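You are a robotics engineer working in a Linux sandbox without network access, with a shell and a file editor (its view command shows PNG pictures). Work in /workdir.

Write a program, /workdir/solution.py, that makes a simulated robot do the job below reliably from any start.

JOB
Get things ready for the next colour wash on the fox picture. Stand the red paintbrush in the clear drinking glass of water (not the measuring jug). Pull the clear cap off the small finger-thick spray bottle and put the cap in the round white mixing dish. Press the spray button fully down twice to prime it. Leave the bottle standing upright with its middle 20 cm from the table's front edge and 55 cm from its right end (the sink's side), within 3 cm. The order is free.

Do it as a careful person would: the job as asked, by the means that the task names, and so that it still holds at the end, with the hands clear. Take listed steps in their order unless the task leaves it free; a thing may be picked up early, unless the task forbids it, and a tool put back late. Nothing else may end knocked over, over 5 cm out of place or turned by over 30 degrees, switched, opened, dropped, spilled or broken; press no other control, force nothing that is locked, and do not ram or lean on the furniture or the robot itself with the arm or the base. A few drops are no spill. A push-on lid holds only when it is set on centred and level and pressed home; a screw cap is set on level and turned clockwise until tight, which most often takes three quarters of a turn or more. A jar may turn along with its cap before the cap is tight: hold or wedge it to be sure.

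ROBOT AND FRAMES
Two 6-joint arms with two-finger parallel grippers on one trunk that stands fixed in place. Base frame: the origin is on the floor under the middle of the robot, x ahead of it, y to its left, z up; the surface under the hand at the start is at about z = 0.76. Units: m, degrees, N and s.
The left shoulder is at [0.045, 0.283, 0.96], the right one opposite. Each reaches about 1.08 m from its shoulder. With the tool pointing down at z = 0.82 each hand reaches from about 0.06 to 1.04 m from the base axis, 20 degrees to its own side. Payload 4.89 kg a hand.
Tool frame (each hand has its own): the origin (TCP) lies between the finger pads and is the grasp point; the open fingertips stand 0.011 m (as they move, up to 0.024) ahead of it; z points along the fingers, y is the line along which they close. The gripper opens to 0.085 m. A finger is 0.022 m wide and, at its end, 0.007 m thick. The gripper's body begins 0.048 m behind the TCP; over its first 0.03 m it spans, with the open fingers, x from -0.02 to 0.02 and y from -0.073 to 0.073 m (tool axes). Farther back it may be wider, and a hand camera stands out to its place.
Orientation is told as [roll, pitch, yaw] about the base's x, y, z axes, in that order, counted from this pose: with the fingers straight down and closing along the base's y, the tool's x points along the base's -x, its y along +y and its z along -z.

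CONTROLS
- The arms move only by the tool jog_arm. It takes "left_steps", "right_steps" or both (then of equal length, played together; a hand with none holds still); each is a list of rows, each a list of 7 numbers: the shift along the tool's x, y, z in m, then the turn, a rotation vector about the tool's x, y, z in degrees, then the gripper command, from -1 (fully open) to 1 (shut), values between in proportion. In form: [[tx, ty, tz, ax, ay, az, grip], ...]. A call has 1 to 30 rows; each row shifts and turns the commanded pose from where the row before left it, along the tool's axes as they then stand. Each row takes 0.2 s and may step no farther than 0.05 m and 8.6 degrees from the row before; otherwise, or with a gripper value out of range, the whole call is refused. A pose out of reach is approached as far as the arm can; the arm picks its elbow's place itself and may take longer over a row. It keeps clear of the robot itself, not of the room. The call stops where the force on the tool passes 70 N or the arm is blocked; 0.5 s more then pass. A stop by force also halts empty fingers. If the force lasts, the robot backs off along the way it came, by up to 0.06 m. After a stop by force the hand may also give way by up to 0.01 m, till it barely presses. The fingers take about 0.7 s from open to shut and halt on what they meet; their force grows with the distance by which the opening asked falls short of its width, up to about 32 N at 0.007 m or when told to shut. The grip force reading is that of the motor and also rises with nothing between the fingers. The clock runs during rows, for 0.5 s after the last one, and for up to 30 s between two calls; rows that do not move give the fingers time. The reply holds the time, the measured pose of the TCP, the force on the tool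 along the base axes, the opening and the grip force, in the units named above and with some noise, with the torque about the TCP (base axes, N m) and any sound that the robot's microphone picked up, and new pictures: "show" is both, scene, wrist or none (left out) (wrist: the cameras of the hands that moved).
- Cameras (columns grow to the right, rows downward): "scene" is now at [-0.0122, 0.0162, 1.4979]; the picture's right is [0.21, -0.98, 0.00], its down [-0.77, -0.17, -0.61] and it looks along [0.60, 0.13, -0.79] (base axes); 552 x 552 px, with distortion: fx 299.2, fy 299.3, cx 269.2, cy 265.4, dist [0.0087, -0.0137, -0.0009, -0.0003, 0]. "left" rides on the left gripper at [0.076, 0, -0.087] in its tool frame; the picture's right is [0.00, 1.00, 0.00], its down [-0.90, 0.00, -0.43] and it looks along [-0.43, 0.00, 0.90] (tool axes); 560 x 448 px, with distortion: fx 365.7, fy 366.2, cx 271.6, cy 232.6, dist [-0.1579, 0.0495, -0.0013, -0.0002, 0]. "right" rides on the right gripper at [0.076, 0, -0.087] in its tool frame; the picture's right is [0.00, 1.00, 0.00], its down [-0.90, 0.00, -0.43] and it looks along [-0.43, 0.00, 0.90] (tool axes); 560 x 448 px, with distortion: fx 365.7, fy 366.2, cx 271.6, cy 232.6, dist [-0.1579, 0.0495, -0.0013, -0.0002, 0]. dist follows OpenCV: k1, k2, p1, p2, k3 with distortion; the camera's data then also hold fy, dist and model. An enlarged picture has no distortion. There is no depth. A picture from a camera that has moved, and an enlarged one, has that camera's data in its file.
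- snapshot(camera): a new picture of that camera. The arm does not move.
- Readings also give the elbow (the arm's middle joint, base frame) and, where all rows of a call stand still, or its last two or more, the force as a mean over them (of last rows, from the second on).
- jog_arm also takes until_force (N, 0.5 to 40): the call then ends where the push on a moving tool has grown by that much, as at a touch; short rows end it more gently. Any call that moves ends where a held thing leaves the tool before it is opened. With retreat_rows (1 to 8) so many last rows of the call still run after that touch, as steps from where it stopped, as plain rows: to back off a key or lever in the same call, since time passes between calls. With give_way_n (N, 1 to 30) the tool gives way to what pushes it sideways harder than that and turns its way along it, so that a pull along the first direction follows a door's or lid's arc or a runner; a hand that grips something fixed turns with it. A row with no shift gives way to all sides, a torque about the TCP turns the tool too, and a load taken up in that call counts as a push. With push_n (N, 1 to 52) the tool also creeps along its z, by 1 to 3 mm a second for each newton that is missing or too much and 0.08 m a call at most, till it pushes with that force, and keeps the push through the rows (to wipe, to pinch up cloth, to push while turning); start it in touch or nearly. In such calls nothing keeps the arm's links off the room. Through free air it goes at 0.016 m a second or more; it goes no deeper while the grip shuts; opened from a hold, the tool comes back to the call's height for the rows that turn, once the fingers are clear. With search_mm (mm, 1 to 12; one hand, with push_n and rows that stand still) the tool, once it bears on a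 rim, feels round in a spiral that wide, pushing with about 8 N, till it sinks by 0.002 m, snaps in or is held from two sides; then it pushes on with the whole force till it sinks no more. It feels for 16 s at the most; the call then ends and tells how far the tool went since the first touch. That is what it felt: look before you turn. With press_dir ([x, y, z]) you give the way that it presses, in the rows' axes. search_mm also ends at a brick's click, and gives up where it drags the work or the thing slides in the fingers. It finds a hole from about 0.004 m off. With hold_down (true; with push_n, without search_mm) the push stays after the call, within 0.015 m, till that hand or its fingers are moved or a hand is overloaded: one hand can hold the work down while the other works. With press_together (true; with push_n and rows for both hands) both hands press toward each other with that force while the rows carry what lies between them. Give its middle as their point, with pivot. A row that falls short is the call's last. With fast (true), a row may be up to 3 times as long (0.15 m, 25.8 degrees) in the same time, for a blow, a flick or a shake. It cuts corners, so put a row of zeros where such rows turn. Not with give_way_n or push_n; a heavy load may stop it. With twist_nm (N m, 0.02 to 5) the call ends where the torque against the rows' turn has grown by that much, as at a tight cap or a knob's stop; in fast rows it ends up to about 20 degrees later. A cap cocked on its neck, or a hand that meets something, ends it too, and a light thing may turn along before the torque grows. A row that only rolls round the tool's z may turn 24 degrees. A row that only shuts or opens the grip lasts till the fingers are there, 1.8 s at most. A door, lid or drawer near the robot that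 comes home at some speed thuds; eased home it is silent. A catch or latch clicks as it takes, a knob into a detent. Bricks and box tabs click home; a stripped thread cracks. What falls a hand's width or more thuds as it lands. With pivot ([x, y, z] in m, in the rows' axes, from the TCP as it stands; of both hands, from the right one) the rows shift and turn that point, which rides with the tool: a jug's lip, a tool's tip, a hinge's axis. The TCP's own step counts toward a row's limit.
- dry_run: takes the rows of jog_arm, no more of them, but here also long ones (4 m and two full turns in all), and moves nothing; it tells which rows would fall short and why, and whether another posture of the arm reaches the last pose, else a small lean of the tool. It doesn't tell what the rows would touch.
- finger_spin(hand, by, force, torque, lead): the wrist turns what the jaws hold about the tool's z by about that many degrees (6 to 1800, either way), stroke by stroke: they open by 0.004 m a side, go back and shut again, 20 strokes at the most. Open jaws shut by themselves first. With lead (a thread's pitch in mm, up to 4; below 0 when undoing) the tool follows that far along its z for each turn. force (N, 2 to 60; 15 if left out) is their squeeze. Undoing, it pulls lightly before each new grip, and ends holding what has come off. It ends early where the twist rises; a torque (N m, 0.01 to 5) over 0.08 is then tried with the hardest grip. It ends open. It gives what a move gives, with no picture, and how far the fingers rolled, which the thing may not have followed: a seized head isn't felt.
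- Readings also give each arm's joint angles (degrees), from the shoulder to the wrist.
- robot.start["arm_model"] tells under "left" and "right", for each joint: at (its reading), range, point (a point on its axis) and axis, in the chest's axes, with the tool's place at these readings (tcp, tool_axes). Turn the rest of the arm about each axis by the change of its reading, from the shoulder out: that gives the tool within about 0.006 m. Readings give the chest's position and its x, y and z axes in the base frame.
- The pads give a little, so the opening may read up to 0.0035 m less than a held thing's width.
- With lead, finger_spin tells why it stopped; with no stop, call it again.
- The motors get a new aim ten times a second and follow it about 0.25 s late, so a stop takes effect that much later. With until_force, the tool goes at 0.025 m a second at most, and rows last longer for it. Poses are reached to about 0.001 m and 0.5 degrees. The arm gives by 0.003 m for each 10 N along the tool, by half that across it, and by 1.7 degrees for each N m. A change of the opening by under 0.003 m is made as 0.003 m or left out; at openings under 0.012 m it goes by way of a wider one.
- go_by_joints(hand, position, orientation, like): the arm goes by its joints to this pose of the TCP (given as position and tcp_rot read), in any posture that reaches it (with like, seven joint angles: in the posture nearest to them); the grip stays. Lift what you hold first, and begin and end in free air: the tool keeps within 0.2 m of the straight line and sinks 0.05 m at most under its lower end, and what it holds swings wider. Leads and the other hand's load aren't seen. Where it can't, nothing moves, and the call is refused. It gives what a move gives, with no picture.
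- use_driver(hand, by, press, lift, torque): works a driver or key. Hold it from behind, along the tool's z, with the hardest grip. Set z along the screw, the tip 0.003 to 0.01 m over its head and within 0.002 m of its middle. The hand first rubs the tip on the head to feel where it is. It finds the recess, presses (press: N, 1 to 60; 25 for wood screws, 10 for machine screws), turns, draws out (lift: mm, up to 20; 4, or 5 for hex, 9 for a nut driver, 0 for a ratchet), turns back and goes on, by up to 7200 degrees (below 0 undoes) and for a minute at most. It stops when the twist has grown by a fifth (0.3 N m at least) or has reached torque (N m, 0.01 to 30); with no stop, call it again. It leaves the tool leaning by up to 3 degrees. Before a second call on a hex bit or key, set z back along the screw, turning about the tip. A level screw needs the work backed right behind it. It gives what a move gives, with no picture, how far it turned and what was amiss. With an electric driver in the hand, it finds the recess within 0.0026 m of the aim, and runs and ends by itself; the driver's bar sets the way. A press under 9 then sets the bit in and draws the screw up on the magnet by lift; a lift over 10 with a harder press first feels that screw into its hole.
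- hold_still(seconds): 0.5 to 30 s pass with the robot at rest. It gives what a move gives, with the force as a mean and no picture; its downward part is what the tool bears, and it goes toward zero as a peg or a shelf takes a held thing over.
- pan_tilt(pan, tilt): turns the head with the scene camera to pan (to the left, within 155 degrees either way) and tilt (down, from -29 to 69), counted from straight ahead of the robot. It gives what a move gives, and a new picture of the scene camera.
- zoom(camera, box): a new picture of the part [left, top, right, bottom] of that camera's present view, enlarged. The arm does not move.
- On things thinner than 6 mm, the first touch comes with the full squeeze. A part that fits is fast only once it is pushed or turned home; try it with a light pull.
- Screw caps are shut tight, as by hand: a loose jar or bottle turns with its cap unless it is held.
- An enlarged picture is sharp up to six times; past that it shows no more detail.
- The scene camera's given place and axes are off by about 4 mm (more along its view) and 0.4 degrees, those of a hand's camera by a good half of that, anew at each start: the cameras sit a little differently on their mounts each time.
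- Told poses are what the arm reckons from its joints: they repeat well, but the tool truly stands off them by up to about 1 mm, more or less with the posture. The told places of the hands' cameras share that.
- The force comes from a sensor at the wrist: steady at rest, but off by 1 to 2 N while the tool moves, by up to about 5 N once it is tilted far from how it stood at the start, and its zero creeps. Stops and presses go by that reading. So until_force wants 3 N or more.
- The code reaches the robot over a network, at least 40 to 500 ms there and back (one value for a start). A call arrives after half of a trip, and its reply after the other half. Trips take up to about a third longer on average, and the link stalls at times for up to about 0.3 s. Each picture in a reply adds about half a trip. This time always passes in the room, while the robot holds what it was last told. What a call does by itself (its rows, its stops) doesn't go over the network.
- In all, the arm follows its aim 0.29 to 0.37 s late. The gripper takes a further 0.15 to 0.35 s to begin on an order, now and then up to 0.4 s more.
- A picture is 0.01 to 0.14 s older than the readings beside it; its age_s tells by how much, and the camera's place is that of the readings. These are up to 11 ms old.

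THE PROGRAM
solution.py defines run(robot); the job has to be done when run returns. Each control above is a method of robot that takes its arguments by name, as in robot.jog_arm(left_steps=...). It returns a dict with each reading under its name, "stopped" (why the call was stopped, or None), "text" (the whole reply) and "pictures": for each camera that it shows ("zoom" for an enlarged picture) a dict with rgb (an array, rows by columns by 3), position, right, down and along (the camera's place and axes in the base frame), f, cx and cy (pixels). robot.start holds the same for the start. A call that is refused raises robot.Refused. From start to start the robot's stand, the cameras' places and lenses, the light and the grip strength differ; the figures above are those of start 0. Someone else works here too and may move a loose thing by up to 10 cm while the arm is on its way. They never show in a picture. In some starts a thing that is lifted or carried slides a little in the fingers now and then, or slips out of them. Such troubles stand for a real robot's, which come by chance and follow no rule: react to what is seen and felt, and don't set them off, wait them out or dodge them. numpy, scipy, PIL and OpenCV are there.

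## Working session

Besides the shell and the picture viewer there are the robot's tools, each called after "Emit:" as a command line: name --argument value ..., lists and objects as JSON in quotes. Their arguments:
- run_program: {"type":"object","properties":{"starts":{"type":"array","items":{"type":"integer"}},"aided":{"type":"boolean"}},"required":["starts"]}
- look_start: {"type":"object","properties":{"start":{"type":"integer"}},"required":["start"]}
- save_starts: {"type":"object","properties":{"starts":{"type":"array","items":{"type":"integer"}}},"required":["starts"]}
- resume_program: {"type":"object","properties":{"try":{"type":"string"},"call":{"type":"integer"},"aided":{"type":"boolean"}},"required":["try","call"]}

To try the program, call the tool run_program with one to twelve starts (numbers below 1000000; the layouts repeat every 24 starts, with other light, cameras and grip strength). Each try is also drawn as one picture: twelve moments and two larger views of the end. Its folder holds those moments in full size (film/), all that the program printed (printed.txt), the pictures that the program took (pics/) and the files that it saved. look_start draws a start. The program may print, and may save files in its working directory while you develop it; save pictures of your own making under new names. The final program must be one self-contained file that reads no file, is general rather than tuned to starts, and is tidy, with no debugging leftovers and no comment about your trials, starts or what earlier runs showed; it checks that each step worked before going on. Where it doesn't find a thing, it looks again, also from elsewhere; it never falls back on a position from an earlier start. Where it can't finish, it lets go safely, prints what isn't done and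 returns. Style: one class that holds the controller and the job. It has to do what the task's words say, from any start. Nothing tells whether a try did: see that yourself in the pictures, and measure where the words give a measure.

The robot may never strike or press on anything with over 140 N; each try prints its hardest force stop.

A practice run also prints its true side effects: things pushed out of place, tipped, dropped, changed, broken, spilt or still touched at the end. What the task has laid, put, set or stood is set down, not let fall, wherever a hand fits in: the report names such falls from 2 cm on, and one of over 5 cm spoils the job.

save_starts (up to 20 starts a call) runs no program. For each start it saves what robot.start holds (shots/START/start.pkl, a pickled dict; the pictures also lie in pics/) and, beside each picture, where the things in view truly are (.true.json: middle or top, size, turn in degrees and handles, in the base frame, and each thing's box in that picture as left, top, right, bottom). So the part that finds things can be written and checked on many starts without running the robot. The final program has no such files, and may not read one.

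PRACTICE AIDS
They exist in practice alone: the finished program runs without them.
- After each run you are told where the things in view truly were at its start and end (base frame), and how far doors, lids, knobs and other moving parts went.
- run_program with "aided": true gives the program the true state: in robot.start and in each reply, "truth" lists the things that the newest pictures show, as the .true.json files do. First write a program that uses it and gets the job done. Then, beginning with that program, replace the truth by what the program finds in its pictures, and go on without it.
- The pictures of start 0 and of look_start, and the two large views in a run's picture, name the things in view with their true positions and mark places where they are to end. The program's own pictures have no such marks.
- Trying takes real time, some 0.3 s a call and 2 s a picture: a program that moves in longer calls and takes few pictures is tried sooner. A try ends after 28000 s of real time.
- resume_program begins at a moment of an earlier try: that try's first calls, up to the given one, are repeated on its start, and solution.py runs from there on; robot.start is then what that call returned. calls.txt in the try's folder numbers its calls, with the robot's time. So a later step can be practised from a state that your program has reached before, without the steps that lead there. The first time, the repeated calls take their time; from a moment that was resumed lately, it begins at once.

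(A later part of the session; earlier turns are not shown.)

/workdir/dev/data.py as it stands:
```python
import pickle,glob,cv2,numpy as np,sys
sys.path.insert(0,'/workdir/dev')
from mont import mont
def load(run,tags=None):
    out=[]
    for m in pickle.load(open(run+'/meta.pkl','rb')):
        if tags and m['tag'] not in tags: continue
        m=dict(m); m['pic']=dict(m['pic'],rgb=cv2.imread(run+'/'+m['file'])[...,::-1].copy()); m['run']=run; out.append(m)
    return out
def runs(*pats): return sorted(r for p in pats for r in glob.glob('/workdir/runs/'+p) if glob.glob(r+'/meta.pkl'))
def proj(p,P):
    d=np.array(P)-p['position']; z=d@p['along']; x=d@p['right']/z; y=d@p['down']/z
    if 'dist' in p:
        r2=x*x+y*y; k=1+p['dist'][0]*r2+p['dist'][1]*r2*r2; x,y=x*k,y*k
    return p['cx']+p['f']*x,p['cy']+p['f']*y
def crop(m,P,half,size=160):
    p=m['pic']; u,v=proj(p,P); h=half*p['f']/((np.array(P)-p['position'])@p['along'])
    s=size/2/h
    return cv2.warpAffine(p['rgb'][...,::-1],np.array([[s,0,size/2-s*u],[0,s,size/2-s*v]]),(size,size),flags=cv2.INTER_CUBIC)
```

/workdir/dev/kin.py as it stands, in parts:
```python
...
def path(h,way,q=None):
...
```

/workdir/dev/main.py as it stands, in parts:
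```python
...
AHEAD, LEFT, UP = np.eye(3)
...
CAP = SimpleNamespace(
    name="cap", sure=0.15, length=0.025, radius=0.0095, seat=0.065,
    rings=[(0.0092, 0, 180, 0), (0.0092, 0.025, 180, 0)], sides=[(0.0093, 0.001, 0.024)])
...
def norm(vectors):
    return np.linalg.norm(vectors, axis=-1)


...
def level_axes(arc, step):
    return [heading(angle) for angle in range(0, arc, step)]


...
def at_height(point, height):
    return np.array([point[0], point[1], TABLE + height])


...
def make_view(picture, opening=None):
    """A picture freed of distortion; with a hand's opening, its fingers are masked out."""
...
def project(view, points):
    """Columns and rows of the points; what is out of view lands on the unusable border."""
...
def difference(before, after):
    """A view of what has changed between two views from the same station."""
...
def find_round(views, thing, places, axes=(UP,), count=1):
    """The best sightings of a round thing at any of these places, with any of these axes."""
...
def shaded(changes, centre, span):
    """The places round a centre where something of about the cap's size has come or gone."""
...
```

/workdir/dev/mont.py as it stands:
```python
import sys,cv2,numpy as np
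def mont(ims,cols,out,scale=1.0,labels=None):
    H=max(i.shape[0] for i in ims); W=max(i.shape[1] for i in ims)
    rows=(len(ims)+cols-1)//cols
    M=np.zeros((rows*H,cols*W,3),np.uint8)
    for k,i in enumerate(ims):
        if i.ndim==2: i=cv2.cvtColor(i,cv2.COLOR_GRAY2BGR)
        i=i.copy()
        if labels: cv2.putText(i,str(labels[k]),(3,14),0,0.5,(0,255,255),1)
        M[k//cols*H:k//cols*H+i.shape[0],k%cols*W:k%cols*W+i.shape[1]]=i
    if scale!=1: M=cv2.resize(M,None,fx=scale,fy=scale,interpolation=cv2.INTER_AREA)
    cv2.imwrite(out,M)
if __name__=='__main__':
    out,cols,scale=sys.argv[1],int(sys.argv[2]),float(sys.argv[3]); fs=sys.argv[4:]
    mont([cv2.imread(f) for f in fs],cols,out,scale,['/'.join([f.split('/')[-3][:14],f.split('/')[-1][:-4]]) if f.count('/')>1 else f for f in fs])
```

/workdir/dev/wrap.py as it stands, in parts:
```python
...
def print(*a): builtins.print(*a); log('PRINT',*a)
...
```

```bash
cd /workdir && sed -n 325,700p dev/main.py
```

```text
def redness(view):
    rgb = view.rgb * np.median(view.rgb) / np.median(view.rgb[view.usable], 0)
    return np.clip((rgb[..., 0] - rgb[..., 1:].max(2)) / (rgb[..., 0] + 10) / 0.6, 0, 1)


def find_handle(view, centre, span, u=AHEAD, v=LEFT, fingers=None):
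    """Sightings (none or one) of the tapered red handle in a plane: its middle and its way to
    the bristles. The part round `fingers` is taken to be hidden."""
    red = redness(view)
    along, across = np.meshgrid(np.arange(-0.0125, 0.15, 0.005), np.arange(-4, 5) * 0.002,
                                indexing="ij")
    radius = np.interp(along, [0, 0.8 * BRUSH.handle, BRUSH.handle], [0.002, 0.0045, 0.003])
    inside = (along > 0) & (along < BRUSH.handle)
    model = np.clip((radius - abs(across)) / 0.002 + 0.5, 0, 1) * inside
    core, thin, thick = inside[:, 0], np.s_[:, 3:9], np.s_[:, 21:27]

    def best(middles, angle):
        cos, sin = heading(angle)[:2]
        axis, normal = cos * u + sin * v, cos * v - sin * u
        points = (middles[:, None, None] + (along - BRUSH.handle / 2)[..., None] * axis
                  + across[..., None] * normal)
        at = pixel(view, points)
        seen = view.usable[at] & (fingers is None or norm(points - fingers) > 0.022)
        found, wanted = red[at] * seen, model * seen
        likeness = (found * wanted).sum((1, 2)) / np.sqrt(
            (found ** 2).sum((1, 2)) * (wanted ** 2).sum((1, 2)) + 1e-6)
        length = np.maximum(seen[:, core, 4].sum(1), core.sum() * (0.9 if fingers is None else 0.6))
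        unbroken = (found[:, core, 3:6].max(2) > 0.5).sum(1) / length
        taper = found[thick].sum((1, 2)) / (found[thin].sum((1, 2)) + 1)
        scores = likeness * unbroken * np.minimum(1, taper / 1.25)
        return scores.max(), middles[scores.argmax()], angle, axis

    middles = patch(centre, span, 0.003, u, v).reshape(-1, 3)
    middles = middles[(red * view.usable)[pixel(view, middles)] > 0.7]
    if not len(middles):
        return []
    _, middle, angle, _ = max((best(middles, a) for a in range(0, 360, 3)), key=lambda fit: fit[0])
    middles = patch(middle, 0.006, 0.001, u, v).reshape(-1, 3)
    score, middle, _, axis = max((best(middles, angle + a) for a in np.arange(-3, 3.1, 0.5)),
                                 key=lambda fit: fit[0])
    return [sighting(score, middle, axis)]


def handle_on_rim(views, glass):
    """Whether all views show the red handle leaning out over the glass's rim."""
    lines = np.array([
        glass + GLASS.length * UP + (GLASS.radius - 0.007) * heading(turn)
        + np.linspace(-0.02, 0.04, 20)[:, None] * unit(UP + lean * heading(turn + skew))
        for turn in range(0, 360, 4) for lean in (0.3, 0.4, 0.5, 0.6, 0.7)
        for skew in (-30, -15, 0, 15, 30)])
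    shares = []
    for view in views:
        at = pixel(view, lines)
        red = cv2.dilate(redness(view), np.ones((7, 7)))[at] > 0.6
        shares.append((red & view.usable[at]).sum(1) / np.maximum(view.usable[at].sum(1), 10))
    return np.min(shares, 0).max() > 0.8


def search(views, thing, centre, span, count=1):
    """The best sightings of the bottle, glass, dish or brush round a point of the table."""
    if thing is BRUSH:
        found = [seen for view in views
                 for seen in find_handle(view, at_height(centre, BRUSH.radius), span)]
        return sorted(found, key=lambda seen: -seen.score)[:count]
    return find_round(views, thing, patch(at_height(centre, 0), span, 0.0015), count=count)


# ---------------------------------------------------------------------------------- the robot

class WashSetup:
    """The controller and the job. A step that goes wrong raises RuntimeError and is tried anew."""

    def __init__(self, robot):
        self.robot = robot
        self.readings = dict(robot.start)
        self.aim = {hand: self.measured(hand) for hand in PARKED}
        self.opening = {hand: OPEN for hand in PARKED}
        self.held = {hand: None for hand in PARKED}  # the thing that the hand carries
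        self.rest = {}  # by hand: a pose at which that thing rests on the table
        self.places = {}  # by name: where a thing was last
        self.scene, self.tiles = None, []
        self.goal = None
        self.dish_views, self.path_views = [], []  # the table as it looks without the cap
        self.cap_on, self.cap_set_down, self.pulls, self.presses = True, False, 0, 0
        self.bottle = self.glass = None

    # ------------------------------------------------------------------------------ moving

    def call(self, control, **arguments):
        reply = getattr(self.robot, control)(**arguments)
        self.readings.update(reply)
        return reply

    def measured(self, hand):
        """The TCP's position and its (pitch, yaw, roll)."""
        return (np.array(self.readings[hand + "_position"], float),
                np.roll(np.array(self.readings[hand + "_tcp_rot"], float), -1))

    def position(self, hand):
        return self.aim[hand][0]

    def width(self, hand):
        return self.readings[hand + "_width"]

    def grips(self, hand):
        return self.width(hand) > self.opening[hand] + 0.001

    def grip_command(self, hand):
        return 1 - 2 * self.opening[hand] / OPEN

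    def jog(self, hand, target, attitude=None, step=0.04, pressing=False, **options):
        """Go straight to a pose as far as that works. Returns the last reply."""
        start, was = self.aim[hand]
        target = np.array(target, float)
        angles = np.array([*(was[:2] if attitude is None else attitude), 0.0])
        count = 1 + int(max(norm(target - start) / step, norm(angles - was) / 7.5))
        frames = [tool_axes(*between) for between in np.linspace(was, angles, count + 1)]
        rows = [np.r_[a.T @ (target - start) / count,
                      Rotation.from_matrix(a.T @ b).as_rotvec(degrees=True),
                      self.grip_command(hand)].tolist() for a, b in zip(frames, frames[1:])]
        for first in range(0, count, 30):
            reply = self.call("jog_arm", **{hand + "_steps": rows[first:first + 30]}, **options)
            position, reached = self.measured(hand)
            reached = (was + angles) / 2 + wrap(reached - (was + angles) / 2)
            planned = start + (target - start) * min(1, (first + 30) / count)
            astray = norm(position - planned) > 0.003 and not pressing
            if reply["stopped"] or astray:
                break
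        askew = norm(wrap(reached - angles)) > 3 and not pressing
        self.aim[hand] = (position, reached) if reply["stopped"] or astray or askew else (
            target, angles)
        if self.held[hand] and not self.grips(hand):
            thing, self.held[hand] = self.held[hand], None
            self.places[thing.name] = at_height(position, 0)
            raise RuntimeError(f"the {thing.name} slipped out of the fingers")
        return reply

    def move(self, hand, target, attitude=None, step=0.04):
        """Go through free air to a pose."""
        for _ in range(2):
            reply = self.jog(hand, target, attitude, step)
            if norm(self.position(hand) - target) < 0.003:
                return
            if reply["stopped"]:
                break
        raise RuntimeError(f"the {hand} hand did not arrive: {reply['stopped'] or 'out of reach'}")

    def feel(self, hand, target, force=3):
        """Go slowly towards a point until something is touched. Returns whether it was."""
        return bool(self.jog(hand, target, step=0.005, until_force=force)["stopped"])

    def travel(self, hand, target, attitude):
        """Go to a pose over the things on the table, rising first if the hand is low."""
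        here = self.position(hand)
        height = min(target[2] - TABLE, CLOSE_VIEW)
        if here[2] < TABLE + height - 0.01:
            self.move(hand, within_reach(hand, at_height(here, height)))
        self.move(hand, np.array(target, float), attitude)

    def reachable_yaw(self, hand, place, yaw):
        """The yaw, or the nearest one to it, that the wrist's last joint allows over a place."""
        middle = azimuth(place - SHOULDERS[hand]) + (-10 if hand == "left" else 10)
        return middle + np.clip(wrap(yaw - middle), -168, 168)

    def park(self, hand):
        if norm(self.position(hand) - PARKED[hand]) > 0.01 and not self.grips(hand):
            self.travel(hand, PARKED[hand], UPRIGHT)

    # ------------------------------------------------------------------------------ handling

    def jaws(self, hand, opening):
        if opening != self.opening[hand]:
            self.opening[hand] = opening
            self.call("jog_arm", **{hand + "_steps": [[0] * 6 + [self.grip_command(hand)]]})

    def grasp(self, hand, thing):
        """Close the fingers. Returns whether they hold something as thick as the thing."""
        self.jaws(hand, 0 if thing is BRUSH else GENTLE)
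        if self.grips(hand) and abs(self.width(hand) - 2 * thing.radius) < 0.003:
            self.held[hand], self.rest[hand] = thing, self.aim[hand]
        return self.held[hand] is thing

    def pick(self, hand, thing, place, yaw):
        """Take a low thing from above, with the fingertips just over what it lies on."""
        self.jaws(hand, 2 * thing.radius + 0.022)
        self.travel(hand, at_height(place, HOVER / 2), (0, self.reachable_yaw(hand, place, yaw)))
        self.feel(hand, at_height(place, 0.015), force=4)
        self.move(hand, self.position(hand) + (0.001 if thing is BRUSH else 0.004) * UP)
        return self.grasp(hand, thing)

    def lower(self, hand, target):
        """Lower what the hand holds until it bears on something at about the target."""
        for _ in range(3):
            touched = self.feel(hand, target - 0.02 * UP)
            if self.position(hand)[2] < target[2] + 0.008:
                break
        if not touched or self.position(hand)[2] > target[2] + 0.025:
            raise RuntimeError(f"the {self.held[hand].name} found no firm place to rest")

    def carry(self, hand, target, attitude, lift=0.03):
        """Carry what the hand holds low over the table and lower it at the target."""
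        here = self.position(hand)
        height = max(here[2], max(target[2], self.rest[hand][0][2]) + lift) - TABLE
        self.move(hand, at_height(here, height), step=0.01)
        self.move(hand, at_height(target, height), attitude, step=0.02)
        self.lower(hand, target)

    def release(self, hand, retreat=0.08):
        """Let go and draw the fingers back along their length."""
        self.held[hand] = None
        self.jaws(hand, min(OPEN, max(self.opening[hand], self.width(hand) + 0.022)))
        position, angles = self.aim[hand]
        if position[2] < TABLE + CLOSE_VIEW - 0.02:
            self.jog(hand, position - retreat * tool_axes(*angles)[:, 2], step=0.02)

    def clear_hands(self):
        """Put back whatever is still held, let go and park both hands."""
        for hand in ("right", "left"):
            for action in (self.put_back, self.release, self.park):
                try:
                    action(hand)
                except (RuntimeError, self.robot.Refused) as trouble:
                    print(f"While clearing the {hand} hand: {trouble}")

    def put_back(self, hand):
        thing = self.held[hand]
        if thing:
            position, angles = self.rest[hand]
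            self.places[thing.name] = at_height(position, 0)
            upended = thing is BRUSH and self.aim[hand][1][0] > 20
            self.carry(hand, position, angles[:2], 0.25 if upended else 0.03)

    # ------------------------------------------------------------------------------ looking

    def look(self, hand, position, attitude=UPRIGHT):
        """The hand camera's view from a pose."""
        self.travel(hand, position, attitude)
        view = make_view(self.call("snapshot", camera=hand)["pictures"][hand], self.width(hand))
        view.station = (hand, position, attitude)
        return view

    def look_down(self, hand, place, height, offsets=(0,)):
        """Views of a place from above, with the other hand out of the way."""
        self.park("left" if hand == "right" else "right")
        if not self.grips(hand):
            self.travel(hand, np.maximum(self.position(hand), [-1, -1, TABLE + HOVER]), None)
            self.jaws(hand, OPEN)
        station = within_reach(hand, at_height(place + [0.01, 0.02, 0], height))
        return [self.look(hand, station + offset * AHEAD) for offset in offsets]

    def close_views(self, hand, place):
        return self.look_down(hand, place, CLOSE_VIEW, (-0.12, 0))

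    def enlarge(self, camera, column, row, half):
        box = [int(edge) for edge in (column - half, row - half, column + half, row + half)]
        return make_view(self.call("zoom", camera=camera, box=box)["pictures"]["zoom"])

    def scene_view(self, point):
        """The scene camera's enlarged view of half a metre round a point."""
        if self.scene is None:
            self.scene = self.call("pan_tilt", pan=0, tilt=50)["pictures"]["scene"]
        scene, half = self.scene, 0.23 * self.scene["f"]
        ray = np.array([scene["right"], scene["down"], scene["along"]]) @ (
            point - np.array(scene["position"]))
        middle = scene["f"] * ray[:2] / ray[2] + [scene["cx"], scene["cy"]]
        return self.enlarge("scene", *np.clip(middle, half, len(scene["rgb"]) - half), half)

    def scan(self):
        """Take enlarged scene views of the part of the table that the hands reach."""
        self.park("left")
        self.park("right")
        centres = [at_height((x, y), 0) for x in (0.72, 0.45) for y in (-0.42, -0.1, 0.22)]
        self.tiles = [(centre, self.scene_view(centre + 0.05 * UP)) for centre in centres]

    def guesses(self, thing):
        """Places where the thing may be, from ever wider looks."""
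        def best(tiles, count):
            found = [seen for centre, view in tiles
                     for seen in search([view], thing, centre, 0.21, count)]
            found.sort(key=lambda seen: -seen.score)
            return [seen.place for seen in found[:count] if seen.score > 0.7 * thing.sure]

        def overview(place):
            return [(place, self.look_down(thing.hand, place, WIDE_VIEW)[0])]

        if thing.name in self.places:
            yield self.places[thing.name]
            yield from best(overview(self.places[thing.name]), 2)
        else:
            yield from best(self.tiles, 1)
        self.scan()
        yield from best(self.tiles, 3)
        for y in np.array([-0.15, 0, 0.15, 0.3, 0.45]) * (0.8 if thing.hand == "left" else -1.2):
            for x in (0.72, 0.45):
                yield from best(overview(at_height((x, y), 0)), 1)

    def locate(self, thing):
        """A sighting of the thing that two close views confirm; they are kept with it."""
        for guess in self.guesses(thing):
            for _ in range(2):
                views = self.close_views(thing.hand, guess)
                found = search(views, thing, guess, 0.12)
                if thing is BOTTLE and not (found and found[0].score > thing.sure):
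                    found += find_round(views, thing, patch(guess, 0.1, 0.002), level_axes(360, 4))
                seen = max(found, key=lambda seen: seen.score, default=sighting(0, guess, UP))
                if norm(seen.place - guess) < 0.04 or seen.score < 0.6 * thing.sure:
                    break
                guess = seen.place
            if seen.score > thing.sure:
                seen.views, self.places[thing.name] = views, seen.place
                return seen
        raise RuntimeError(f"the {thing.name} is nowhere to be seen")

    def confirm(self, view, thing, place, span, share=0.8):
        """A sighting of the thing from a last look; an error if it has left its place."""
        found = search([view], thing, place, span)
        if not found or found[0].score < share * thing.sure:
            raise RuntimeError(f"the {thing.name} is no longer at its place")
        return found[0]

    def find_goal(self):
        """Work out the bottle's place from the table's front right corner."""
        self.park("left")
        for x, y, pitch in ((0.42, -0.58, 15), (0.36, -0.55, 30), (0.4, -0.4, 15)):
            views = [self.look("right", (x + shift, y + shift, 1.1), (pitch, 90))
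                     for shift in (0, 0.06)]
            found = table_corner(views, at_height((x, y - 0.007 * (pitch - 15)), 0))
            if found:
                corner, turn = found
                self.goal = corner + FROM_FRONT * heading(turn) + FROM_RIGHT * heading(turn + 90)
                return
        raise RuntimeError("the table's corner is nowhere to be seen")

    # ------------------------------------------------------------------------------ fallen things

    def free_spot(self, fallen):
        """A bare place near the robot with room to turn a thing over, and the views of it."""
        for offset in ((-0.02, -0.25, 0), (-0.03, -0.34, 0), (0.03, -0.3, 0), (-0.06, -0.2, 0)):
            spot = self.goal + offset
            if norm(spot - fallen) > 0.08:
                views = self.close_views("right", spot)
                flat, seen = flatness(views, patch(spot, 0.06, 0.002))
                if seen.mean() > 0.9 and np.percentile(flat[seen], 5) > 0.3:
                    return spot, views
        raise RuntimeError("there is no free place on the table")

    def fetch(self, thing, seen, spot):
        """Bring a fallen thing to the spot, its foot to the left if it lies."""
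        yaw = 90 if seen.standing else azimuth(-seen.axis)
        self.travel("right", at_height(seen.place, HOVER), UPRIGHT)
        for turn in (0, 90, 45, 135) if thing is CAP else (0,):
            if self.pick("right", thing, seen.place, yaw + turn if thing is BOTTLE
                         else (yaw + turn) % 180):
                self.carry("right", np.array([*spot[:2], self.position("right")[2]]), UPRIGHT)
                self.release("right", 0.04)
                return True
            self.release("right", 0.04)
        return False

    def quarter_turn(self, thing, spot, standing):
        """Tip the thing at the spot over by a quarter turn: its left end comes to point down."""
        heights = (thing.length / 2, thing.radius)[::1 if standing else -1]
        before, after = (at_height(spot, height) - FINGERTIP * tool_axes(pitch, 90)[:, 2]
                         for height, pitch in zip(heights, (-45, 45)))
        self.move("right", before + 0.05 * UP, (-45, 90))
        self.move("right", before, step=0.01)
        if not self.grasp("right", thing):
            raise RuntimeError(f"the {thing.name} was missed")
        self.move("right", before + (thing.length / 2 + 0.01) * UP, step=0.01)
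        self.move("right", after + 0.02 * UP, (45, 90))
        self.lower("right", after)
        self.release("right")
        self.places[thing.name] = spot

    def changes(self, earlier):
        """What has changed since these views, apart from the top of the bottle."""
```

```bash
cd /workdir && grep -v "PIC" runs/019_start28/log.txt | cut -c1-210 | tail -150
```

```text
153 t266 r 1 [0.3966, -0.3493, 0.819] [-0.2, 0.3, 90.4] F [-0.4, 0.2, 0.5] w 0.0192   move<move_cap
PRINT FAULT cap 10 18
154 t271 r 1 [0.6702, -0.3812, 0.8204] [0.1, 0.3, 90.4] F [-0.7, 0.3, 0.1] w 0.0175   move<move_cap
PRINT Trouble: the cap slipped out of the fingers.
155 t273 r 1 [0.6702, -0.3812, 0.8204] [0.1, 0.3, 90.4] F [-0.3, 0.3, 0.5] w 0.0396   jaws<release<clear_hands
156 t275 r 5 [0.6701, -0.3813, 0.9003] [0.0, 0.3, 90.4] F [-0.1, 0.1, -0.5] w 0.0396   release<clear_hands
157 t276 r 3 [0.6695, -0.3812, 0.9999] [-0.5, 0.3, 90.4] F [-0.1, 0.2, -0.4] w 0.0396   move<travel<park<clear_hands
158 t278 r 8 [0.4475, -0.5505, 1.1483] [-0.4, -0.1, 89.9] F [-0.1, 0.3, -0.3] w 0.0396   move<travel<park<clear_hands
159 t280 r 1 [0.4501, -0.5504, 1.1495] [0.3, 0.0, 89.9] F [0.2, 0.4, 0.3] w 0.0396   move<travel<park<clear_hands
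160 t281 l 1 [0.4981, 0.4488, 1.1516] [-0.2, 0.0, 90.2] F [0.4, 0.3, -0.2] w 0.0848   jaws<release<clear_hands
161 t283 r 1 [0.4502, -0.5504, 1.1494] [0.3, 0.0, 89.9] F [-0.3, 0.2, 0.4] w 0.0616   jaws<release<clear_hands<recover_cap<move_cap
162 t284 r 1 [0.4502, -0.5504, 1.1494] [0.3, 0.0, 89.9] F [-0.1, 0.2, 0.3] w 0.0852   jaws<changes<recover_cap<move_cap
163 t288 r 10 [0.7584, -0.3986, 1.0195] [0.2, 0.0, 89.9] F [0.2, 0.4, 0.3] w 0.0852   move<travel<look<changes<recover_cap<move_cap
165 t291 r 3 [0.677, -0.3182, 1.0204] [0.3, 0.0, 89.9] F [0.1, -0.4, 0.2] w 0.0852   move<travel<look<changes<recover_cap<move_cap
167 t294 r 3 [0.5937, -0.239, 1.0202] [0.1, 0.1, 89.9] F [0.1, 0.1, 0.5] w 0.0852   move<travel<look<changes<recover_cap<move_cap
169 t296 r 3 [0.5105, -0.1585, 1.0205] [0.2, 0.1, 89.9] F [0.2, -0.3, 0.2] w 0.0852   move<travel<look<changes<recover_cap<move_cap
171 t298 r 3 [0.428, -0.079, 1.0204] [0.1, 0.1, 89.9] F [0.3, 0.1, -0.1] w 0.0852   move<travel<look<changes<recover_cap<move_cap
173 t302 r 8 [0.2884, -0.3294, 1.0002] [0.1, -0.2, 89.9] F [0.0, 0.7, 0.5] w 0.0852   move<travel<look<changes<recover_cap<move_cap
175 t305 r 4 [0.4069, -0.3296, 1.0006] [0.2, 0.0, 89.9] F [-0.3, 0.4, 0.4] w 0.0852   move<travel<look<changes<recover_cap<move_cap
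177 t308 r 6 [0.6344, -0.3896, 1.0002] [0.4, 0.0, 89.9] F [-0.3, 0.4, 0.8] w 0.0852   move<travel<look<changes<recover_cap<move_cap
179 t310 r 4 [0.7541, -0.3894, 0.9997] [0.4, 0.0, 89.9] F [-0.3, 0.3, 0.5] w 0.0852   move<travel<look<changes<recover_cap<move_cap
   SEE find_round cap [(0.49, [0.6187, -0.3587, 0.76], [0.5, 0.87, 0.0]), (0.24, [0.8662, -0.5012, 0.76], [0.0, 0.0, 1.0]), (0.22, [1.0097, -0.3432, 0.76], [-0.98, 0.17, 0.0])] 4.3s
181 t317 r 1 [0.754, -0.3896, 0.9996] [0.3, 0.0, 89.9] F [-0.2, 0.1, 0.1] w 0.0852   move<travel<look_down<close_views<free_spot<recover_cap<move_cap
182 t321 r 12 [0.2881, -0.3287, 1.0009] [0.3, 0.0, 89.9] F [0.0, -0.5, 0.1] w 0.0852   move<travel<look<look_down<close_views<free_spot<recover_cap<move_cap
184 t324 r 4 [0.4076, -0.3302, 1.001] [0.3, 0.0, 89.9] F [-0.3, -0.3, 0.3] w 0.0852   move<travel<look<look_down<close_views<free_spot<recover_cap<move_cap
186 t326 r 1 [0.4076, -0.3302, 1.0011] [0.3, 0.0, 89.9] F [-0.5, -0.4, 0.1] w 0.0196   jaws<recover_cap<move_cap
187 t329 r 5 [0.3976, -0.3487, 0.8307] [0.3, 0.0, 89.9] F [0.3, 0.1, 0.7] w 0.0192   move<travel<peek<recover_cap<move_cap
190 t331 r 2 [0.3979, -0.3488, 0.9005] [0.2, 0.0, 89.9] F [0.3, 0.7, -0.5] w 0.0192   move<travel<fetch<recover_cap<move_cap
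191 t334 r 6 [0.6194, -0.3582, 0.8998] [0.2, 0.0, 89.9] F [-0.5, -0.1, 0.3] w 0.0192   move<travel<fetch<recover_cap<move_cap
192 t335 r 1 [0.6182, -0.3582, 0.901] [0.3, 0.0, 89.9] F [0.0, 0.3, -0.1] w 0.0413   jaws<pick<fetch<recover_cap<move_cap
193 t337 r 5 [0.6185, -0.3583, 0.83] [0.3, 0.0, 60.0] F [0.1, 0.3, 0.7] w 0.0413   move<travel<pick<fetch<recover_cap<move_cap
194 t340 r 12 [0.6182, -0.3585, 0.7824] [0.2, 0.0, 60.2] F [0.1, 0.5, 1.9] w 0.0415  stopped in row 12 (right hand): the force on the t feel<pick<fetch<recover_cap<move_cap
195 t341 r 1 [0.618, -0.3583, 0.7865] [0.3, -0.1, 60.1] F [-0.1, -0.1, -0.1] w 0.0413   move<pick<fetch<recover_cap<move_cap
196 t343 r 1 [0.618, -0.3584, 0.7866] [-0.2, -0.3, 60.1] F [-0.1, 0.2, 0.1] w 0.0192   jaws<grasp<pick<fetch<recover_cap<move_cap
197 t345 r 4 [0.6191, -0.3586, 0.8163] [-0.1, -0.3, 60.1] F [-0.2, 0.0, -0.2] w 0.0192   move<carry<fetch<recover_cap<move_cap
198 t349 r 12 [0.3987, -0.3482, 0.8153] [-0.1, -0.2, 89.8] F [0.1, -0.4, 0.7] w 0.0192   move<carry<fetch<recover_cap<move_cap
199 t351 r 11 [0.3982, -0.348, 0.7864] [-0.1, -0.2, 89.8] F [0.2, -0.2, 0.3] w 0.0192  stopped in row 9 (right hand): the force on the to feel<lower<carry<fetch<recover_cap<move_cap
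200 t353 r 1 [0.398, -0.3479, 0.7863] [-0.2, -0.2, 89.8] F [-0.1, 0.1, 0.7] w 0.0415   jaws<release<fetch<recover_cap<move_cap
201 t354 r 2 [0.3975, -0.3479, 0.8264] [-0.2, -0.2, 89.8] F [-0.3, 0.3, -0.8] w 0.0415   release<fetch<recover_cap<move_cap
202 t355 r 1 [0.3977, -0.3479, 0.8263] [-0.1, -0.2, 89.8] F [-0.1, 0.0, -0.2] w 0.0415   jaws<pick<recover_cap<move_cap
203 t359 r 12 [0.3976, -0.3491, 0.8301] [-0.3, 0.0, -0.1] F [-0.4, 0.0, 0.3] w 0.0415   move<travel<pick<recover_cap<move_cap
204 t362 r 12 [0.3981, -0.349, 0.7823] [-0.2, 0.0, 0.1] F [0.5, 0.2, 0.8] w 0.0415  stopped in row 12 (right hand): the force on the t feel<pick<recover_cap<move_cap
205 t363 r 1 [0.3975, -0.3486, 0.7867] [-0.3, 0.0, 0.1] F [-0.2, 0.2, -0.1] w 0.0415   move<pick<recover_cap<move_cap
206 t365 r 1 [0.3976, -0.3486, 0.7871] [-0.3, 0.0, 0.1] F [0.0, 0.2, -0.3] w 0.0248   jaws<grasp<pick<recover_cap<move_cap
207 t367 r 1 [0.3978, -0.3486, 0.7856] [-0.3, 0.0, 0.1] F [0.1, 0.1, 0.3] w 0.0468   jaws<release<recover_cap<move_cap
208 t368 r 3 [0.3973, -0.3488, 0.8262] [-0.3, 0.0, 0.1] F [-0.2, 0.0, -0.2] w 0.0468   release<recover_cap<move_cap
209 t372 r 14 [0.3964, -0.3663, 0.8368] [0.3, -45.1, 89.7] F [0.5, 1.4, 0.8] w 0.0468   move<quarter_turn<recover_cap<move_cap
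210 t374 r 6 [0.3971, -0.3666, 0.786] [0.3, -45.1, 89.6] F [0.6, 0.8, 1.1] w 0.0468   move<quarter_turn<recover_cap<move_cap
211 t375 r 1 [0.397, -0.3666, 0.786] [0.3, -45.1, 89.6] F [0.6, 1.4, 1.3] w 0.0192   jaws<grasp<quarter_turn<recover_cap<move_cap
212 t377 r 3 [0.3967, -0.3664, 0.8085] [0.3, -45.1, 89.6] F [0.3, 1.1, 0.3] w 0.0192   move<quarter_turn<recover_cap<move_cap
213 t379 r 13 [0.3967, -0.3522, 0.8087] [0.2, -5.7, 89.7] F [0.0, -0.2, 0.1] w 0.0161  stopped in row 6 (right hand): the held thing left move<quarter_turn<recover_cap<move_cap
PRINT Trouble: the cap slipped out of the fingers.
214 t380 r 1 [0.3967, -0.3522, 0.8087] [0.2, -5.7, 89.7] F [-0.3, 0.3, 0.3] w 0.0379   jaws<release<clear_hands
215 t382 r 5 [0.3966, -0.36, 0.8885] [0.0, -5.7, 89.7] F [-0.3, 0.4, -0.3] w 0.0379   release<clear_hands
216 t384 r 3 [0.3964, -0.3598, 1.0] [-0.1, -5.7, 89.7] F [-0.1, 0.3, -0.5] w 0.0379   move<travel<park<clear_hands
217 t386 r 7 [0.4499, -0.5501, 1.1498] [-0.3, -0.1, 89.8] F [-0.3, 0.8, -0.1] w 0.0379   move<travel<park<clear_hands
218 t387 r 1 [0.4498, -0.55, 1.1495] [-0.2, -0.1, 89.8] F [0.0, 0.7, -0.6] w 0.06   jaws<release<clear_hands<recover_cap<move_cap
219 t389 r 1 [0.4498, -0.55, 1.1495] [-0.2, -0.1, 89.8] F [-0.1, 0.5, -0.2] w 0.0848   jaws<changes<recover_cap<move_cap
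220 t393 r 10 [0.7585, -0.3986, 1.0203] [-0.3, -0.1, 89.8] F [0.2, -0.1, 0.2] w 0.0848   move<travel<look<changes<recover_cap<move_cap
222 t396 r 3 [0.6765, -0.318, 1.0201] [-0.2, -0.1, 89.8] F [0.1, -0.2, 0.6] w 0.0848   move<travel<look<changes<recover_cap<move_cap
224 t398 r 3 [0.5929, -0.2387, 1.02] [-0.4, 0.0, 89.8] F [0.1, -0.4, 0.3] w 0.0848   move<travel<look<changes<recover_cap<move_cap
226 t400 r 3 [0.5104, -0.1586, 1.0201] [-0.4, 0.0, 89.8] F [0.0, -0.1, 0.0] w 0.0848   move<travel<look<changes<recover_cap<move_cap
228 t402 r 3 [0.4276, -0.0787, 1.0202] [-0.4, 0.0, 89.8] F [0.0, -0.2, 0.3] w 0.0848   move<travel<look<changes<recover_cap<move_cap
230 t405 r 8 [0.2883, -0.3291, 1.0001] [-0.2, -0.3, 89.9] F [0.2, 1.0, 0.4] w 0.0848   move<travel<look<changes<recover_cap<move_cap
232 t409 r 4 [0.4073, -0.3292, 0.9999] [0.0, -0.1, 89.8] F [-0.3, 0.4, 0.3] w 0.0848   move<travel<look<changes<recover_cap<move_cap
234 t411 r 6 [0.6345, -0.3892, 1.0007] [0.2, -0.1, 89.9] F [-0.6, 0.2, 0.5] w 0.0848   move<travel<look<changes<recover_cap<move_cap
236 t414 r 4 [0.7538, -0.3889, 1.0002] [0.1, -0.1, 89.9] F [-0.5, 0.0, 0.0] w 0.0848   move<travel<look<changes<recover_cap<move_cap
   SEE find_round cap [(0.39, [0.3967, -0.3582, 0.76], [0.0, 1.0, 0.0]), (0.24, [0.6812, -0.2887, 0.76], [1.0, 0.0, 0.0]), (0.22, [0.4147, -0.3537, 0.76], [1.0, 0.0, 0.0])] 4.9s
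238 t421 r 1 [0.7536, -0.3891, 1.0004] [0.0, -0.1, 89.8] F [-0.7, 0.7, -0.1] w 0.0848   move<travel<look_down<close_views<free_spot<recover_cap<move_cap
239 t424 r 12 [0.2763, -0.4188, 0.9997] [-0.3, -0.1, 89.9] F [-0.1, 0.3, 0.5] w 0.0848   move<travel<look<look_down<close_views<free_spot<recover_cap<move_cap
241 t426 r 4 [0.3964, -0.4191, 1.0002] [0.2, -0.1, 89.9] F [-0.2, 0.1, 0.0] w 0.0848   move<travel<look<look_down<close_views<free_spot<recover_cap<move_cap
243 t428 r 1 [0.3964, -0.4192, 1.0001] [0.0, -0.1, 89.8] F [-0.2, 0.6, 0.3] w 0.0192   jaws<recover_cap<move_cap
244 t430 r 5 [0.3857, -0.439, 0.8308] [0.1, -0.2, 89.8] F [0.3, -0.3, 0.7] w 0.0192   move<travel<peek<recover_cap<move_cap
247 t433 r 2 [0.3875, -0.4391, 0.9001] [0.0, -0.1, 89.8] F [0.3, 0.0, -0.6] w 0.0192   move<travel<fetch<recover_cap<move_cap
248 t435 r 3 [0.3964, -0.358, 0.8996] [0.1, 0.0, 89.8] F [0.1, -0.1, 0.4] w 0.0192   move<travel<fetch<recover_cap<move_cap
249 t436 r 1 [0.3964, -0.3583, 0.8996] [0.0, -0.1, 89.8] F [0.3, -0.4, 0.7] w 0.0413   jaws<pick<fetch<recover_cap<move_cap
250 t438 r 2 [0.3962, -0.3573, 0.8304] [0.1, -0.1, 89.8] F [0.2, -0.4, 0.9] w 0.0413   move<travel<pick<fetch<recover_cap<move_cap
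251 t441 r 12 [0.3968, -0.3578, 0.7825] [0.0, -0.1, 89.8] F [-0.1, 0.4, 1.0] w 0.0413  stopped in row 12 (right hand): the force on the t feel<pick<fetch<recover_cap<move_cap
252 t442 r 1 [0.3969, -0.358, 0.7866] [0.0, -0.1, 89.8] F [-0.2, 0.1, -0.2] w 0.0413   move<pick<fetch<recover_cap<move_cap
253 t444 r 1 [0.3969, -0.358, 0.7865] [0.0, -0.1, 89.8] F [-0.2, 0.1, 0.2] w 0.0192   jaws<grasp<pick<fetch<recover_cap<move_cap
254 t445 r 4 [0.3964, -0.358, 0.8161] [0.0, -0.1, 89.8] F [0.1, 0.3, -0.1] w 0.0192   move<carry<fetch<recover_cap<move_cap
255 t447 r 5 [0.3876, -0.4394, 0.816] [-0.1, 0.1, 90.3] F [0.2, 0.6, -0.3] w 0.0192   move<carry<fetch<recover_cap<move_cap
256 t450 r 11 [0.3876, -0.439, 0.7863] [0.0, 0.1, 90.3] F [-0.3, 0.1, 0.8] w 0.0192  stopped in row 9 (right hand): the force on the to feel<lower<carry<fetch<recover_cap<move_cap
257 t451 r 1 [0.3877, -0.4391, 0.7863] [-0.1, 0.1, 90.3] F [-0.5, 0.3, 0.7] w 0.0413   jaws<release<fetch<recover_cap<move_cap
258 t452 r 3 [0.3879, -0.4393, 0.826] [-0.1, 0.1, 90.3] F [0.1, 0.3, 0.0] w 0.0413   release<fetch<recover_cap<move_cap
259 t454 r 1 [0.3879, -0.4392, 0.8263] [-0.1, 0.1, 90.3] F [0.1, 0.3, 0.0] w 0.0413   jaws<pick<recover_cap<move_cap
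260 t457 r 13 [0.3876, -0.4393, 0.83] [0.1, 0.0, -0.3] F [0.0, -0.2, -0.1] w 0.0413   move<travel<pick<recover_cap<move_cap
261 t460 r 12 [0.3876, -0.4396, 0.7823] [0.1, 0.0, -0.2] F [0.6, 0.6, 1.2] w 0.0413  stopped in row 12 (right hand): the force on the t feel<pick<recover_cap<move_cap
262 t461 r 1 [0.3879, -0.4394, 0.7865] [0.1, 0.0, -0.2] F [0.0, -0.2, 0.0] w 0.0413   move<pick<recover_cap<move_cap
263 t463 r 1 [0.388, -0.4394, 0.7864] [0.1, 0.0, -0.2] F [-0.4, 0.0, 0.2] w 0.0248   jaws<grasp<pick<recover_cap<move_cap
264 t465 r 1 [0.3879, -0.4394, 0.7864] [0.1, 0.0, -0.2] F [-0.1, 0.0, 0.1] w 0.0468   jaws<release<recover_cap<move_cap
265 t466 r 3 [0.3878, -0.4395, 0.8265] [0.1, -0.1, -0.2] F [-0.3, 0.3, 0.0] w 0.0468   release<recover_cap<move_cap
266 t471 r 14 [0.3873, -0.4559, 0.8363] [-0.1, -45.2, 90.2] F [0.7, 1.3, 0.5] w 0.0468   move<quarter_turn<recover_cap<move_cap
267 t473 r 6 [0.3868, -0.456, 0.7868] [-0.1, -45.2, 90.2] F [0.7, 1.3, 1.6] w 0.0468   move<quarter_turn<recover_cap<move_cap
268 t475 r 1 [0.3868, -0.4559, 0.7868] [-0.1, -45.2, 90.2] F [0.4, 1.1, 1.7] w 0.0192   jaws<grasp<quarter_turn<recover_cap<move_cap
269 t476 r 3 [0.3866, -0.4555, 0.8092] [-0.1, -45.2, 90.2] F [0.4, 1.4, 0.2] w 0.0192   move<quarter_turn<recover_cap<move_cap
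270 t480 r 13 [0.3866, -0.4215, 0.8094] [0.0, 45.1, 89.8] F [-0.5, -1.3, 0.4] w 0.0192   move<quarter_turn<recover_cap<move_cap
271 t482 r 9 [0.3871, -0.4215, 0.7889] [0.0, 45.1, 89.8] F [0.2, -1.0, 1.1] w 0.0192  stopped in row 7 (right hand): the force on the to feel<lower<quarter_turn<recover_cap<move_cap
272 t483 r 1 [0.387, -0.4215, 0.7889] [0.0, 45.1, 89.9] F [-0.2, -1.3, 0.4] w 0.0413   jaws<release<quarter_turn<recover_cap<move_cap
273 t485 r 5 [0.3867, -0.3653, 0.8454] [0.0, 45.1, 89.9] F [-0.3, -1.6, -0.3] w 0.0413   release<quarter_turn<recover_cap<move_cap
274 t486 r 1 [0.3867, -0.3652, 0.8454] [0.0, 45.0, 89.9] F [-0.2, -1.3, -0.4] w 0.0413   jaws<pick<recover_cap<move_cap
275 t490 r 14 [0.3868, -0.4402, 0.8302] [0.2, -0.1, 0.4] F [0.3, 0.6, 0.2] w 0.0413   move<travel<pick<recover_cap<move_cap
276 t493 r 12 [0.3869, -0.4402, 0.7825] [0.1, 0.0, 0.5] F [0.5, 0.7, 1.4] w 0.0415  stopped in row 12 (right hand): the force on the t feel<pick<recover_cap<move_cap
277 t494 r 1 [0.3868, -0.44, 0.7864] [0.2, 0.0, 0.5] F [0.0, -0.1, -0.2] w 0.0413   move<pick<recover_cap<move_cap
278 t496 r 1 [0.3869, -0.44, 0.7864] [0.2, 0.0, 0.0] F [0.1, 0.3, 0.6] w 0.0192   jaws<grasp<pick<recover_cap<move_cap
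279 t497 r 1 [0.3869, -0.44, 0.7864] [0.2, 0.0, 0.0] F [-0.2, 0.2, 0.5] w 0.0413   jaws<release<recover_cap<move_cap
280 t499 r 3 [0.3869, -0.4401, 0.8266] [0.1, -0.1, 0.0] F [-0.3, 0.0, 0.1] w 0.0413   release<recover_cap<move_cap
281 t500 r 1 [0.3869, -0.44, 0.8263] [0.2, 0.0, 0.0] F [0.2, 0.1, 0.2] w 0.0413   jaws<pick<recover_cap<move_cap
282 t503 r 12 [0.3877, -0.4389, 0.8298] [-0.1, -0.1, 89.9] F [-0.1, 0.2, 0.4] w 0.0413   move<travel<pick<recover_cap<move_cap
283 t506 r 12 [0.3879, -0.4387, 0.7823] [0.0, -0.1, 89.8] F [0.3, 0.5, 1.8] w 0.0413  stopped in row 12 (right hand): the force on the t feel<pick<recover_cap<move_cap
284 t507 r 1 [0.3877, -0.4388, 0.7864] [-0.1, -0.1, 89.8] F [0.0, 0.3, -0.3] w 0.0413   move<pick<recover_cap<move_cap
285 t509 r 1 [0.3877, -0.4387, 0.7864] [-0.1, -0.1, 89.8] F [-0.1, 0.6, -0.3] w 0.0192   jaws<grasp<pick<recover_cap<move_cap
286 t510 r 2 [0.3877, -0.4388, 0.8301] [-0.1, -0.1, 89.8] F [0.1, 0.2, -0.3] w 0.0192   move<travel<peek<recover_cap<move_cap
287 t511 r 1 [0.3877, -0.44, 0.8303] [-0.1, -0.1, 89.8] F [-0.3, 0.2, -0.1] w 0.0192   move<travel<peek<recover_cap<move_cap
   SEE open_end_down  False 0.0s
290 t515 r 13 [0.3874, -0.4388, 0.7862] [-0.1, -0.1, 89.8] F [0.0, 0.5, 0.7] w 0.0192  stopped in row 11 (right hand): the force on the t feel<lower<recover_cap<move_cap
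291 t516 r 1 [0.3874, -0.4387, 0.7862] [-0.1, -0.1, 89.8] F [-0.2, 0.5, 0.8] w 0.0413   jaws<release<recover_cap<move_cap
292 t517 r 2 [0.3875, -0.4388, 0.8262] [-0.1, -0.1, 89.8] F [-0.3, 0.4, -0.4] w 0.0413   release<recover_cap<move_cap
293 t519 r 6 [0.3875, -0.4569, 0.8394] [-0.3, -45.0, 90.3] F [0.4, 1.0, 0.8] w 0.0413   move<quarter_turn<recover_cap<move_cap
294 t522 r 6 [0.3875, -0.4567, 0.7896] [-0.2, -45.0, 90.3] F [0.7, 1.3, 1.4] w 0.0413   move<quarter_turn<recover_cap<move_cap
295 t523 r 1 [0.3874, -0.4566, 0.7895] [-0.2, -45.0, 90.3] F [0.2, 1.4, 1.5] w 0.0192   jaws<grasp<quarter_turn<recover_cap<move_cap
296 t525 r 3 [0.3873, -0.4566, 0.8121] [-0.2, -45.0, 90.3] F [0.2, 1.2, 0.1] w 0.0192   move<quarter_turn<recover_cap<move_cap
297 t528 r 13 [0.3879, -0.4223, 0.8059] [-0.3, 45.1, 90.0] F [-0.6, -0.9, 0.2] w 0.0192   move<quarter_turn<recover_cap<move_cap
298 t530 r 9 [0.3876, -0.4224, 0.7862] [-0.3, 45.0, 89.9] F [-0.1, -0.6, 1.1] w 0.0192  stopped in row 7 (right hand): the force on the to feel<lower<quarter_turn<recover_cap<move_cap
299 t532 r 1 [0.3875, -0.4224, 0.7862] [-0.2, 45.0, 90.0] F [-0.4, -0.2, 0.3] w 0.0413   jaws<release<quarter_turn<recover_cap<move_cap
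300 t534 r 5 [0.387, -0.3659, 0.8424] [0.4, 45.1, 90.5] F [0.3, -0.9, -0.1] w 0.0413   release<quarter_turn<recover_cap<move_cap
301 t535 r 1 [0.3871, -0.3661, 0.8424] [0.5, 45.0, 90.5] F [0.2, -1.0, -0.2] w 0.0413   jaws<pick<recover_cap<move_cap
302 t538 r 14 [0.388, -0.4395, 0.8307] [-0.3, 0.3, 0.0] F [-0.6, 0.7, 0.0] w 0.0413   move<travel<pick<recover_cap<move_cap
303 t542 r 12 [0.3874, -0.4399, 0.7825] [-0.3, 0.3, 0.1] F [0.4, 0.1, 1.5] w 0.0413  stopped in row 12 (right hand): the force on the t feel<pick<recover_cap<move_cap
304 t543 r 1 [0.3874, -0.44, 0.7863] [0.2, 0.3, 0.1] F [-0.6, 0.1, -0.1] w 0.0413   move<pick<recover_cap<move_cap
305 t545 r 1 [0.3874, -0.44, 0.7863] [0.2, 0.3, 0.1] F [-0.4, 0.1, 0.1] w 0.0248   jaws<grasp<pick<recover_cap<move_cap
306 t546 r 1 [0.3874, -0.44, 0.7863] [0.2, 0.3, 0.1] F [-0.3, 0.0, 0.3] w 0.0468   jaws<release<recover_cap<move_cap
307 t548 r 2 [0.3873, -0.4399, 0.8265] [0.1, 0.2, 0.1] F [-0.4, 0.8, -0.8] w 0.0468   release<recover_cap<move_cap
308 t551 r 14 [0.3871, -0.4559, 0.8366] [-0.2, -45.1, 90.1] F [0.5, 1.7, 1.3] w 0.0468   move<quarter_turn<recover_cap<move_cap
309 t553 r 6 [0.3873, -0.4566, 0.7857] [0.0, -45.2, 89.9] F [0.7, 1.0, 1.4] w 0.0468   move<quarter_turn<recover_cap<move_cap
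310 t555 r 1 [0.3872, -0.4567, 0.786] [-0.1, -45.2, 89.9] F [0.2, 1.3, 1.4] w 0.0192   jaws<grasp<quarter_turn<recover_cap<move_cap
311 t557 r 3 [0.3871, -0.4566, 0.8086] [0.0, -45.2, 89.9] F [0.7, 1.3, 0.6] w 0.0192   move<quarter_turn<recover_cap<move_cap
312 t560 r 13 [0.3872, -0.4218, 0.809] [0.1, 45.0, 89.8] F [-0.4, -0.8, 0.5] w 0.0168  stopped in row 13 (right hand): the held thing lef move<quarter_turn<recover_cap<move_cap
PRINT Trouble: the cap slipped out of the fingers.
313 t562 r 1 [0.3871, -0.4218, 0.8091] [0.1, 45.0, 89.8] F [-0.1, -1.1, 0.2] w 0.0389   jaws<release<clear_hands
314 t564 r 5 [0.3872, -0.3652, 0.8651] [0.0, 45.0, 89.8] F [0.0, -1.5, -0.2] w 0.0389   release<clear_hands
315 t565 r 4 [0.3869, -0.3649, 1.0] [0.1, 44.9, 89.8] F [-0.7, -0.9, 0.2] w 0.0389   move<travel<park<clear_hands
316 t568 r 7 [0.4499, -0.5504, 1.1506] [-0.3, -0.2, 90.1] F [-0.5, 0.8, 0.3] w 0.0389   move<travel<park<clear_hands
317 t568 r 1 [0.4496, -0.5505, 1.1502] [-0.2, -0.1, 90.1] F [0.0, 0.8, 0.2] w 0.0389   move<travel<look_down<close_views<locate<bottle_placed
318 t570 r 1 [0.4496, -0.5505, 1.1502] [-0.2, -0.1, 90.1] F [0.1, 0.7, 0.3] w 0.0848   jaws<look_down<close_views<locate<bottle_placed
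319 t574 r 13 [0.3073, -0.0799, 1.0005] [-0.2, -0.1, 90.1] F [-0.7, 0.3, 0.5] w 0.0848   move<travel<look<look_down<close_views<locate<bottle_placed
321 t577 r 4 [0.4266, -0.0799, 1.0008] [-0.2, -0.1, 90.1] F [-0.3, -0.1, -0.1] w 0.0848   move<travel<look<look_down<close_views<locate<bottle_placed
   SEE find_round spray bottle [(0.77, [0.4165, -0.099, 0.76], [0.0, 0.0, 1.0])] 0.4s
323 t582 r 13 [0.4486, -0.5504, 1.1505] [-0.2, -0.2, 90.1] F [-0.5, 0.9, 0.5] w 0.0848   move<travel<park<clear_hands
PRINT Not done: putting the cap in the dish.
```

```bash
cd /workdir && cat > tmp/t16.py <<'EOF'
import sys,time,pickle; sys.path.insert(0,'dev')
from data import load,runs,mont
import main
from main import *
V=lambda m:make_view(m['pic'],None if m['cam']=='scene' or m['zoom'] else m['width'][m['cam']])
def cases(pat):
    for r in runs(*pat):
        ms=load(r); i=0
        while i<len(ms):
            if 'changes<recover_cap' in ms[i]['tag']:
                j=i
                while j<len(ms) and 'changes<recover_cap' in ms[j]['tag']: j+=1
                pairs=[]
                for b in ms[i:j]:
                    c=[a for a in ms[:i] if a['cam']==b['cam'] and not a['zoom'] and 'changes' not in a['tag'] and np.linalg.norm(np.array(a['pic']['position'])-b['pic']['position'])<0.004 and ('pull_cap' in a['tag'] or 'free_spot' in a['tag'])]
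                    if c: pairs.append((c[-1],b))
                yield r,i,pairs,ms[j-1]['truth']
                i=j
            i+=1
if __name__=='__main__':
  ims=[]
  for r,i,pairs,T in cases(sys.argv[1:]):
    ch=[difference(V(a),V(b)) for a,b in pairs]
    bot=np.array(T['small spray bottle']['centre']); top=at_height(bot,CAP.seat+CAP.length/2)
    for view in ch:
        row, column = np.indices(view.usable.shape); u, v = project(view, top)
        view.usable &= np.hypot(column - u, row - v) > 0.03 * view.f / norm(top - view.eye)
    c=np.array(T['spray bottle cap']['centre'])
    t=time.time()
    found=find_fallen(ch,at_height(c+[0.03,0.04,0],0),0.35) if hasattr(main,'find_fallen') else find_round(ch,CAP,shaded(ch,at_height(c+[0.03,0.04,0],0),0.35),[UP]+level_axes(180,10),3)
    print(r[-11:],i,len(ch),c,T['spray bottle cap']['tilt'],[(round(float(s.score),3),round(float(norm((s.place-c)[:2])),3)) for s in found],'%.1f'%(time.time()-t))
    ims+=[(128+400*v.tone).clip(0,255).astype(np.uint8)[:380] for v in ch[:7]]
  mont(ims,7,'tmp/m.png',0.32)
EOF
python3 tmp/t16.py '019_*' '013_*' '014_*' '015_*'
```

```text
019_start20 24 7 [ 0.479 -0.123  0.77 ] 90 [(0.261, 0.357), (0.258, 0.004), (0.236, 0.386)] 5.3
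019_start25 24 7 [ 0.55  -0.219  0.773] 0 [(0.412, 0.003), (0.176, 0.311), (0.14, 0.02)] 2.0
019_start26 24 7 [ 0.636 -0.244  0.773] 0 [(0.225, 0.003), (0.192, 0.018), (0.138, 0.323)] 1.0
019_start28 24 7 [ 0.467 -0.181  0.77 ] 90 [(0.368, 0.002), (0.277, 0.022), (0.253, 0.398)] 5.0
019_start28 37 9 [ 0.619 -0.36   0.77 ] 90 [(0.475, 0.002), (0.225, 0.285), (0.216, 0.076)] 5.7
019_start28 50 9 [ 0.397 -0.357  0.77 ] 90 [(0.399, 0.001), (0.223, 0.028), (0.221, 0.018)] 3.6
```

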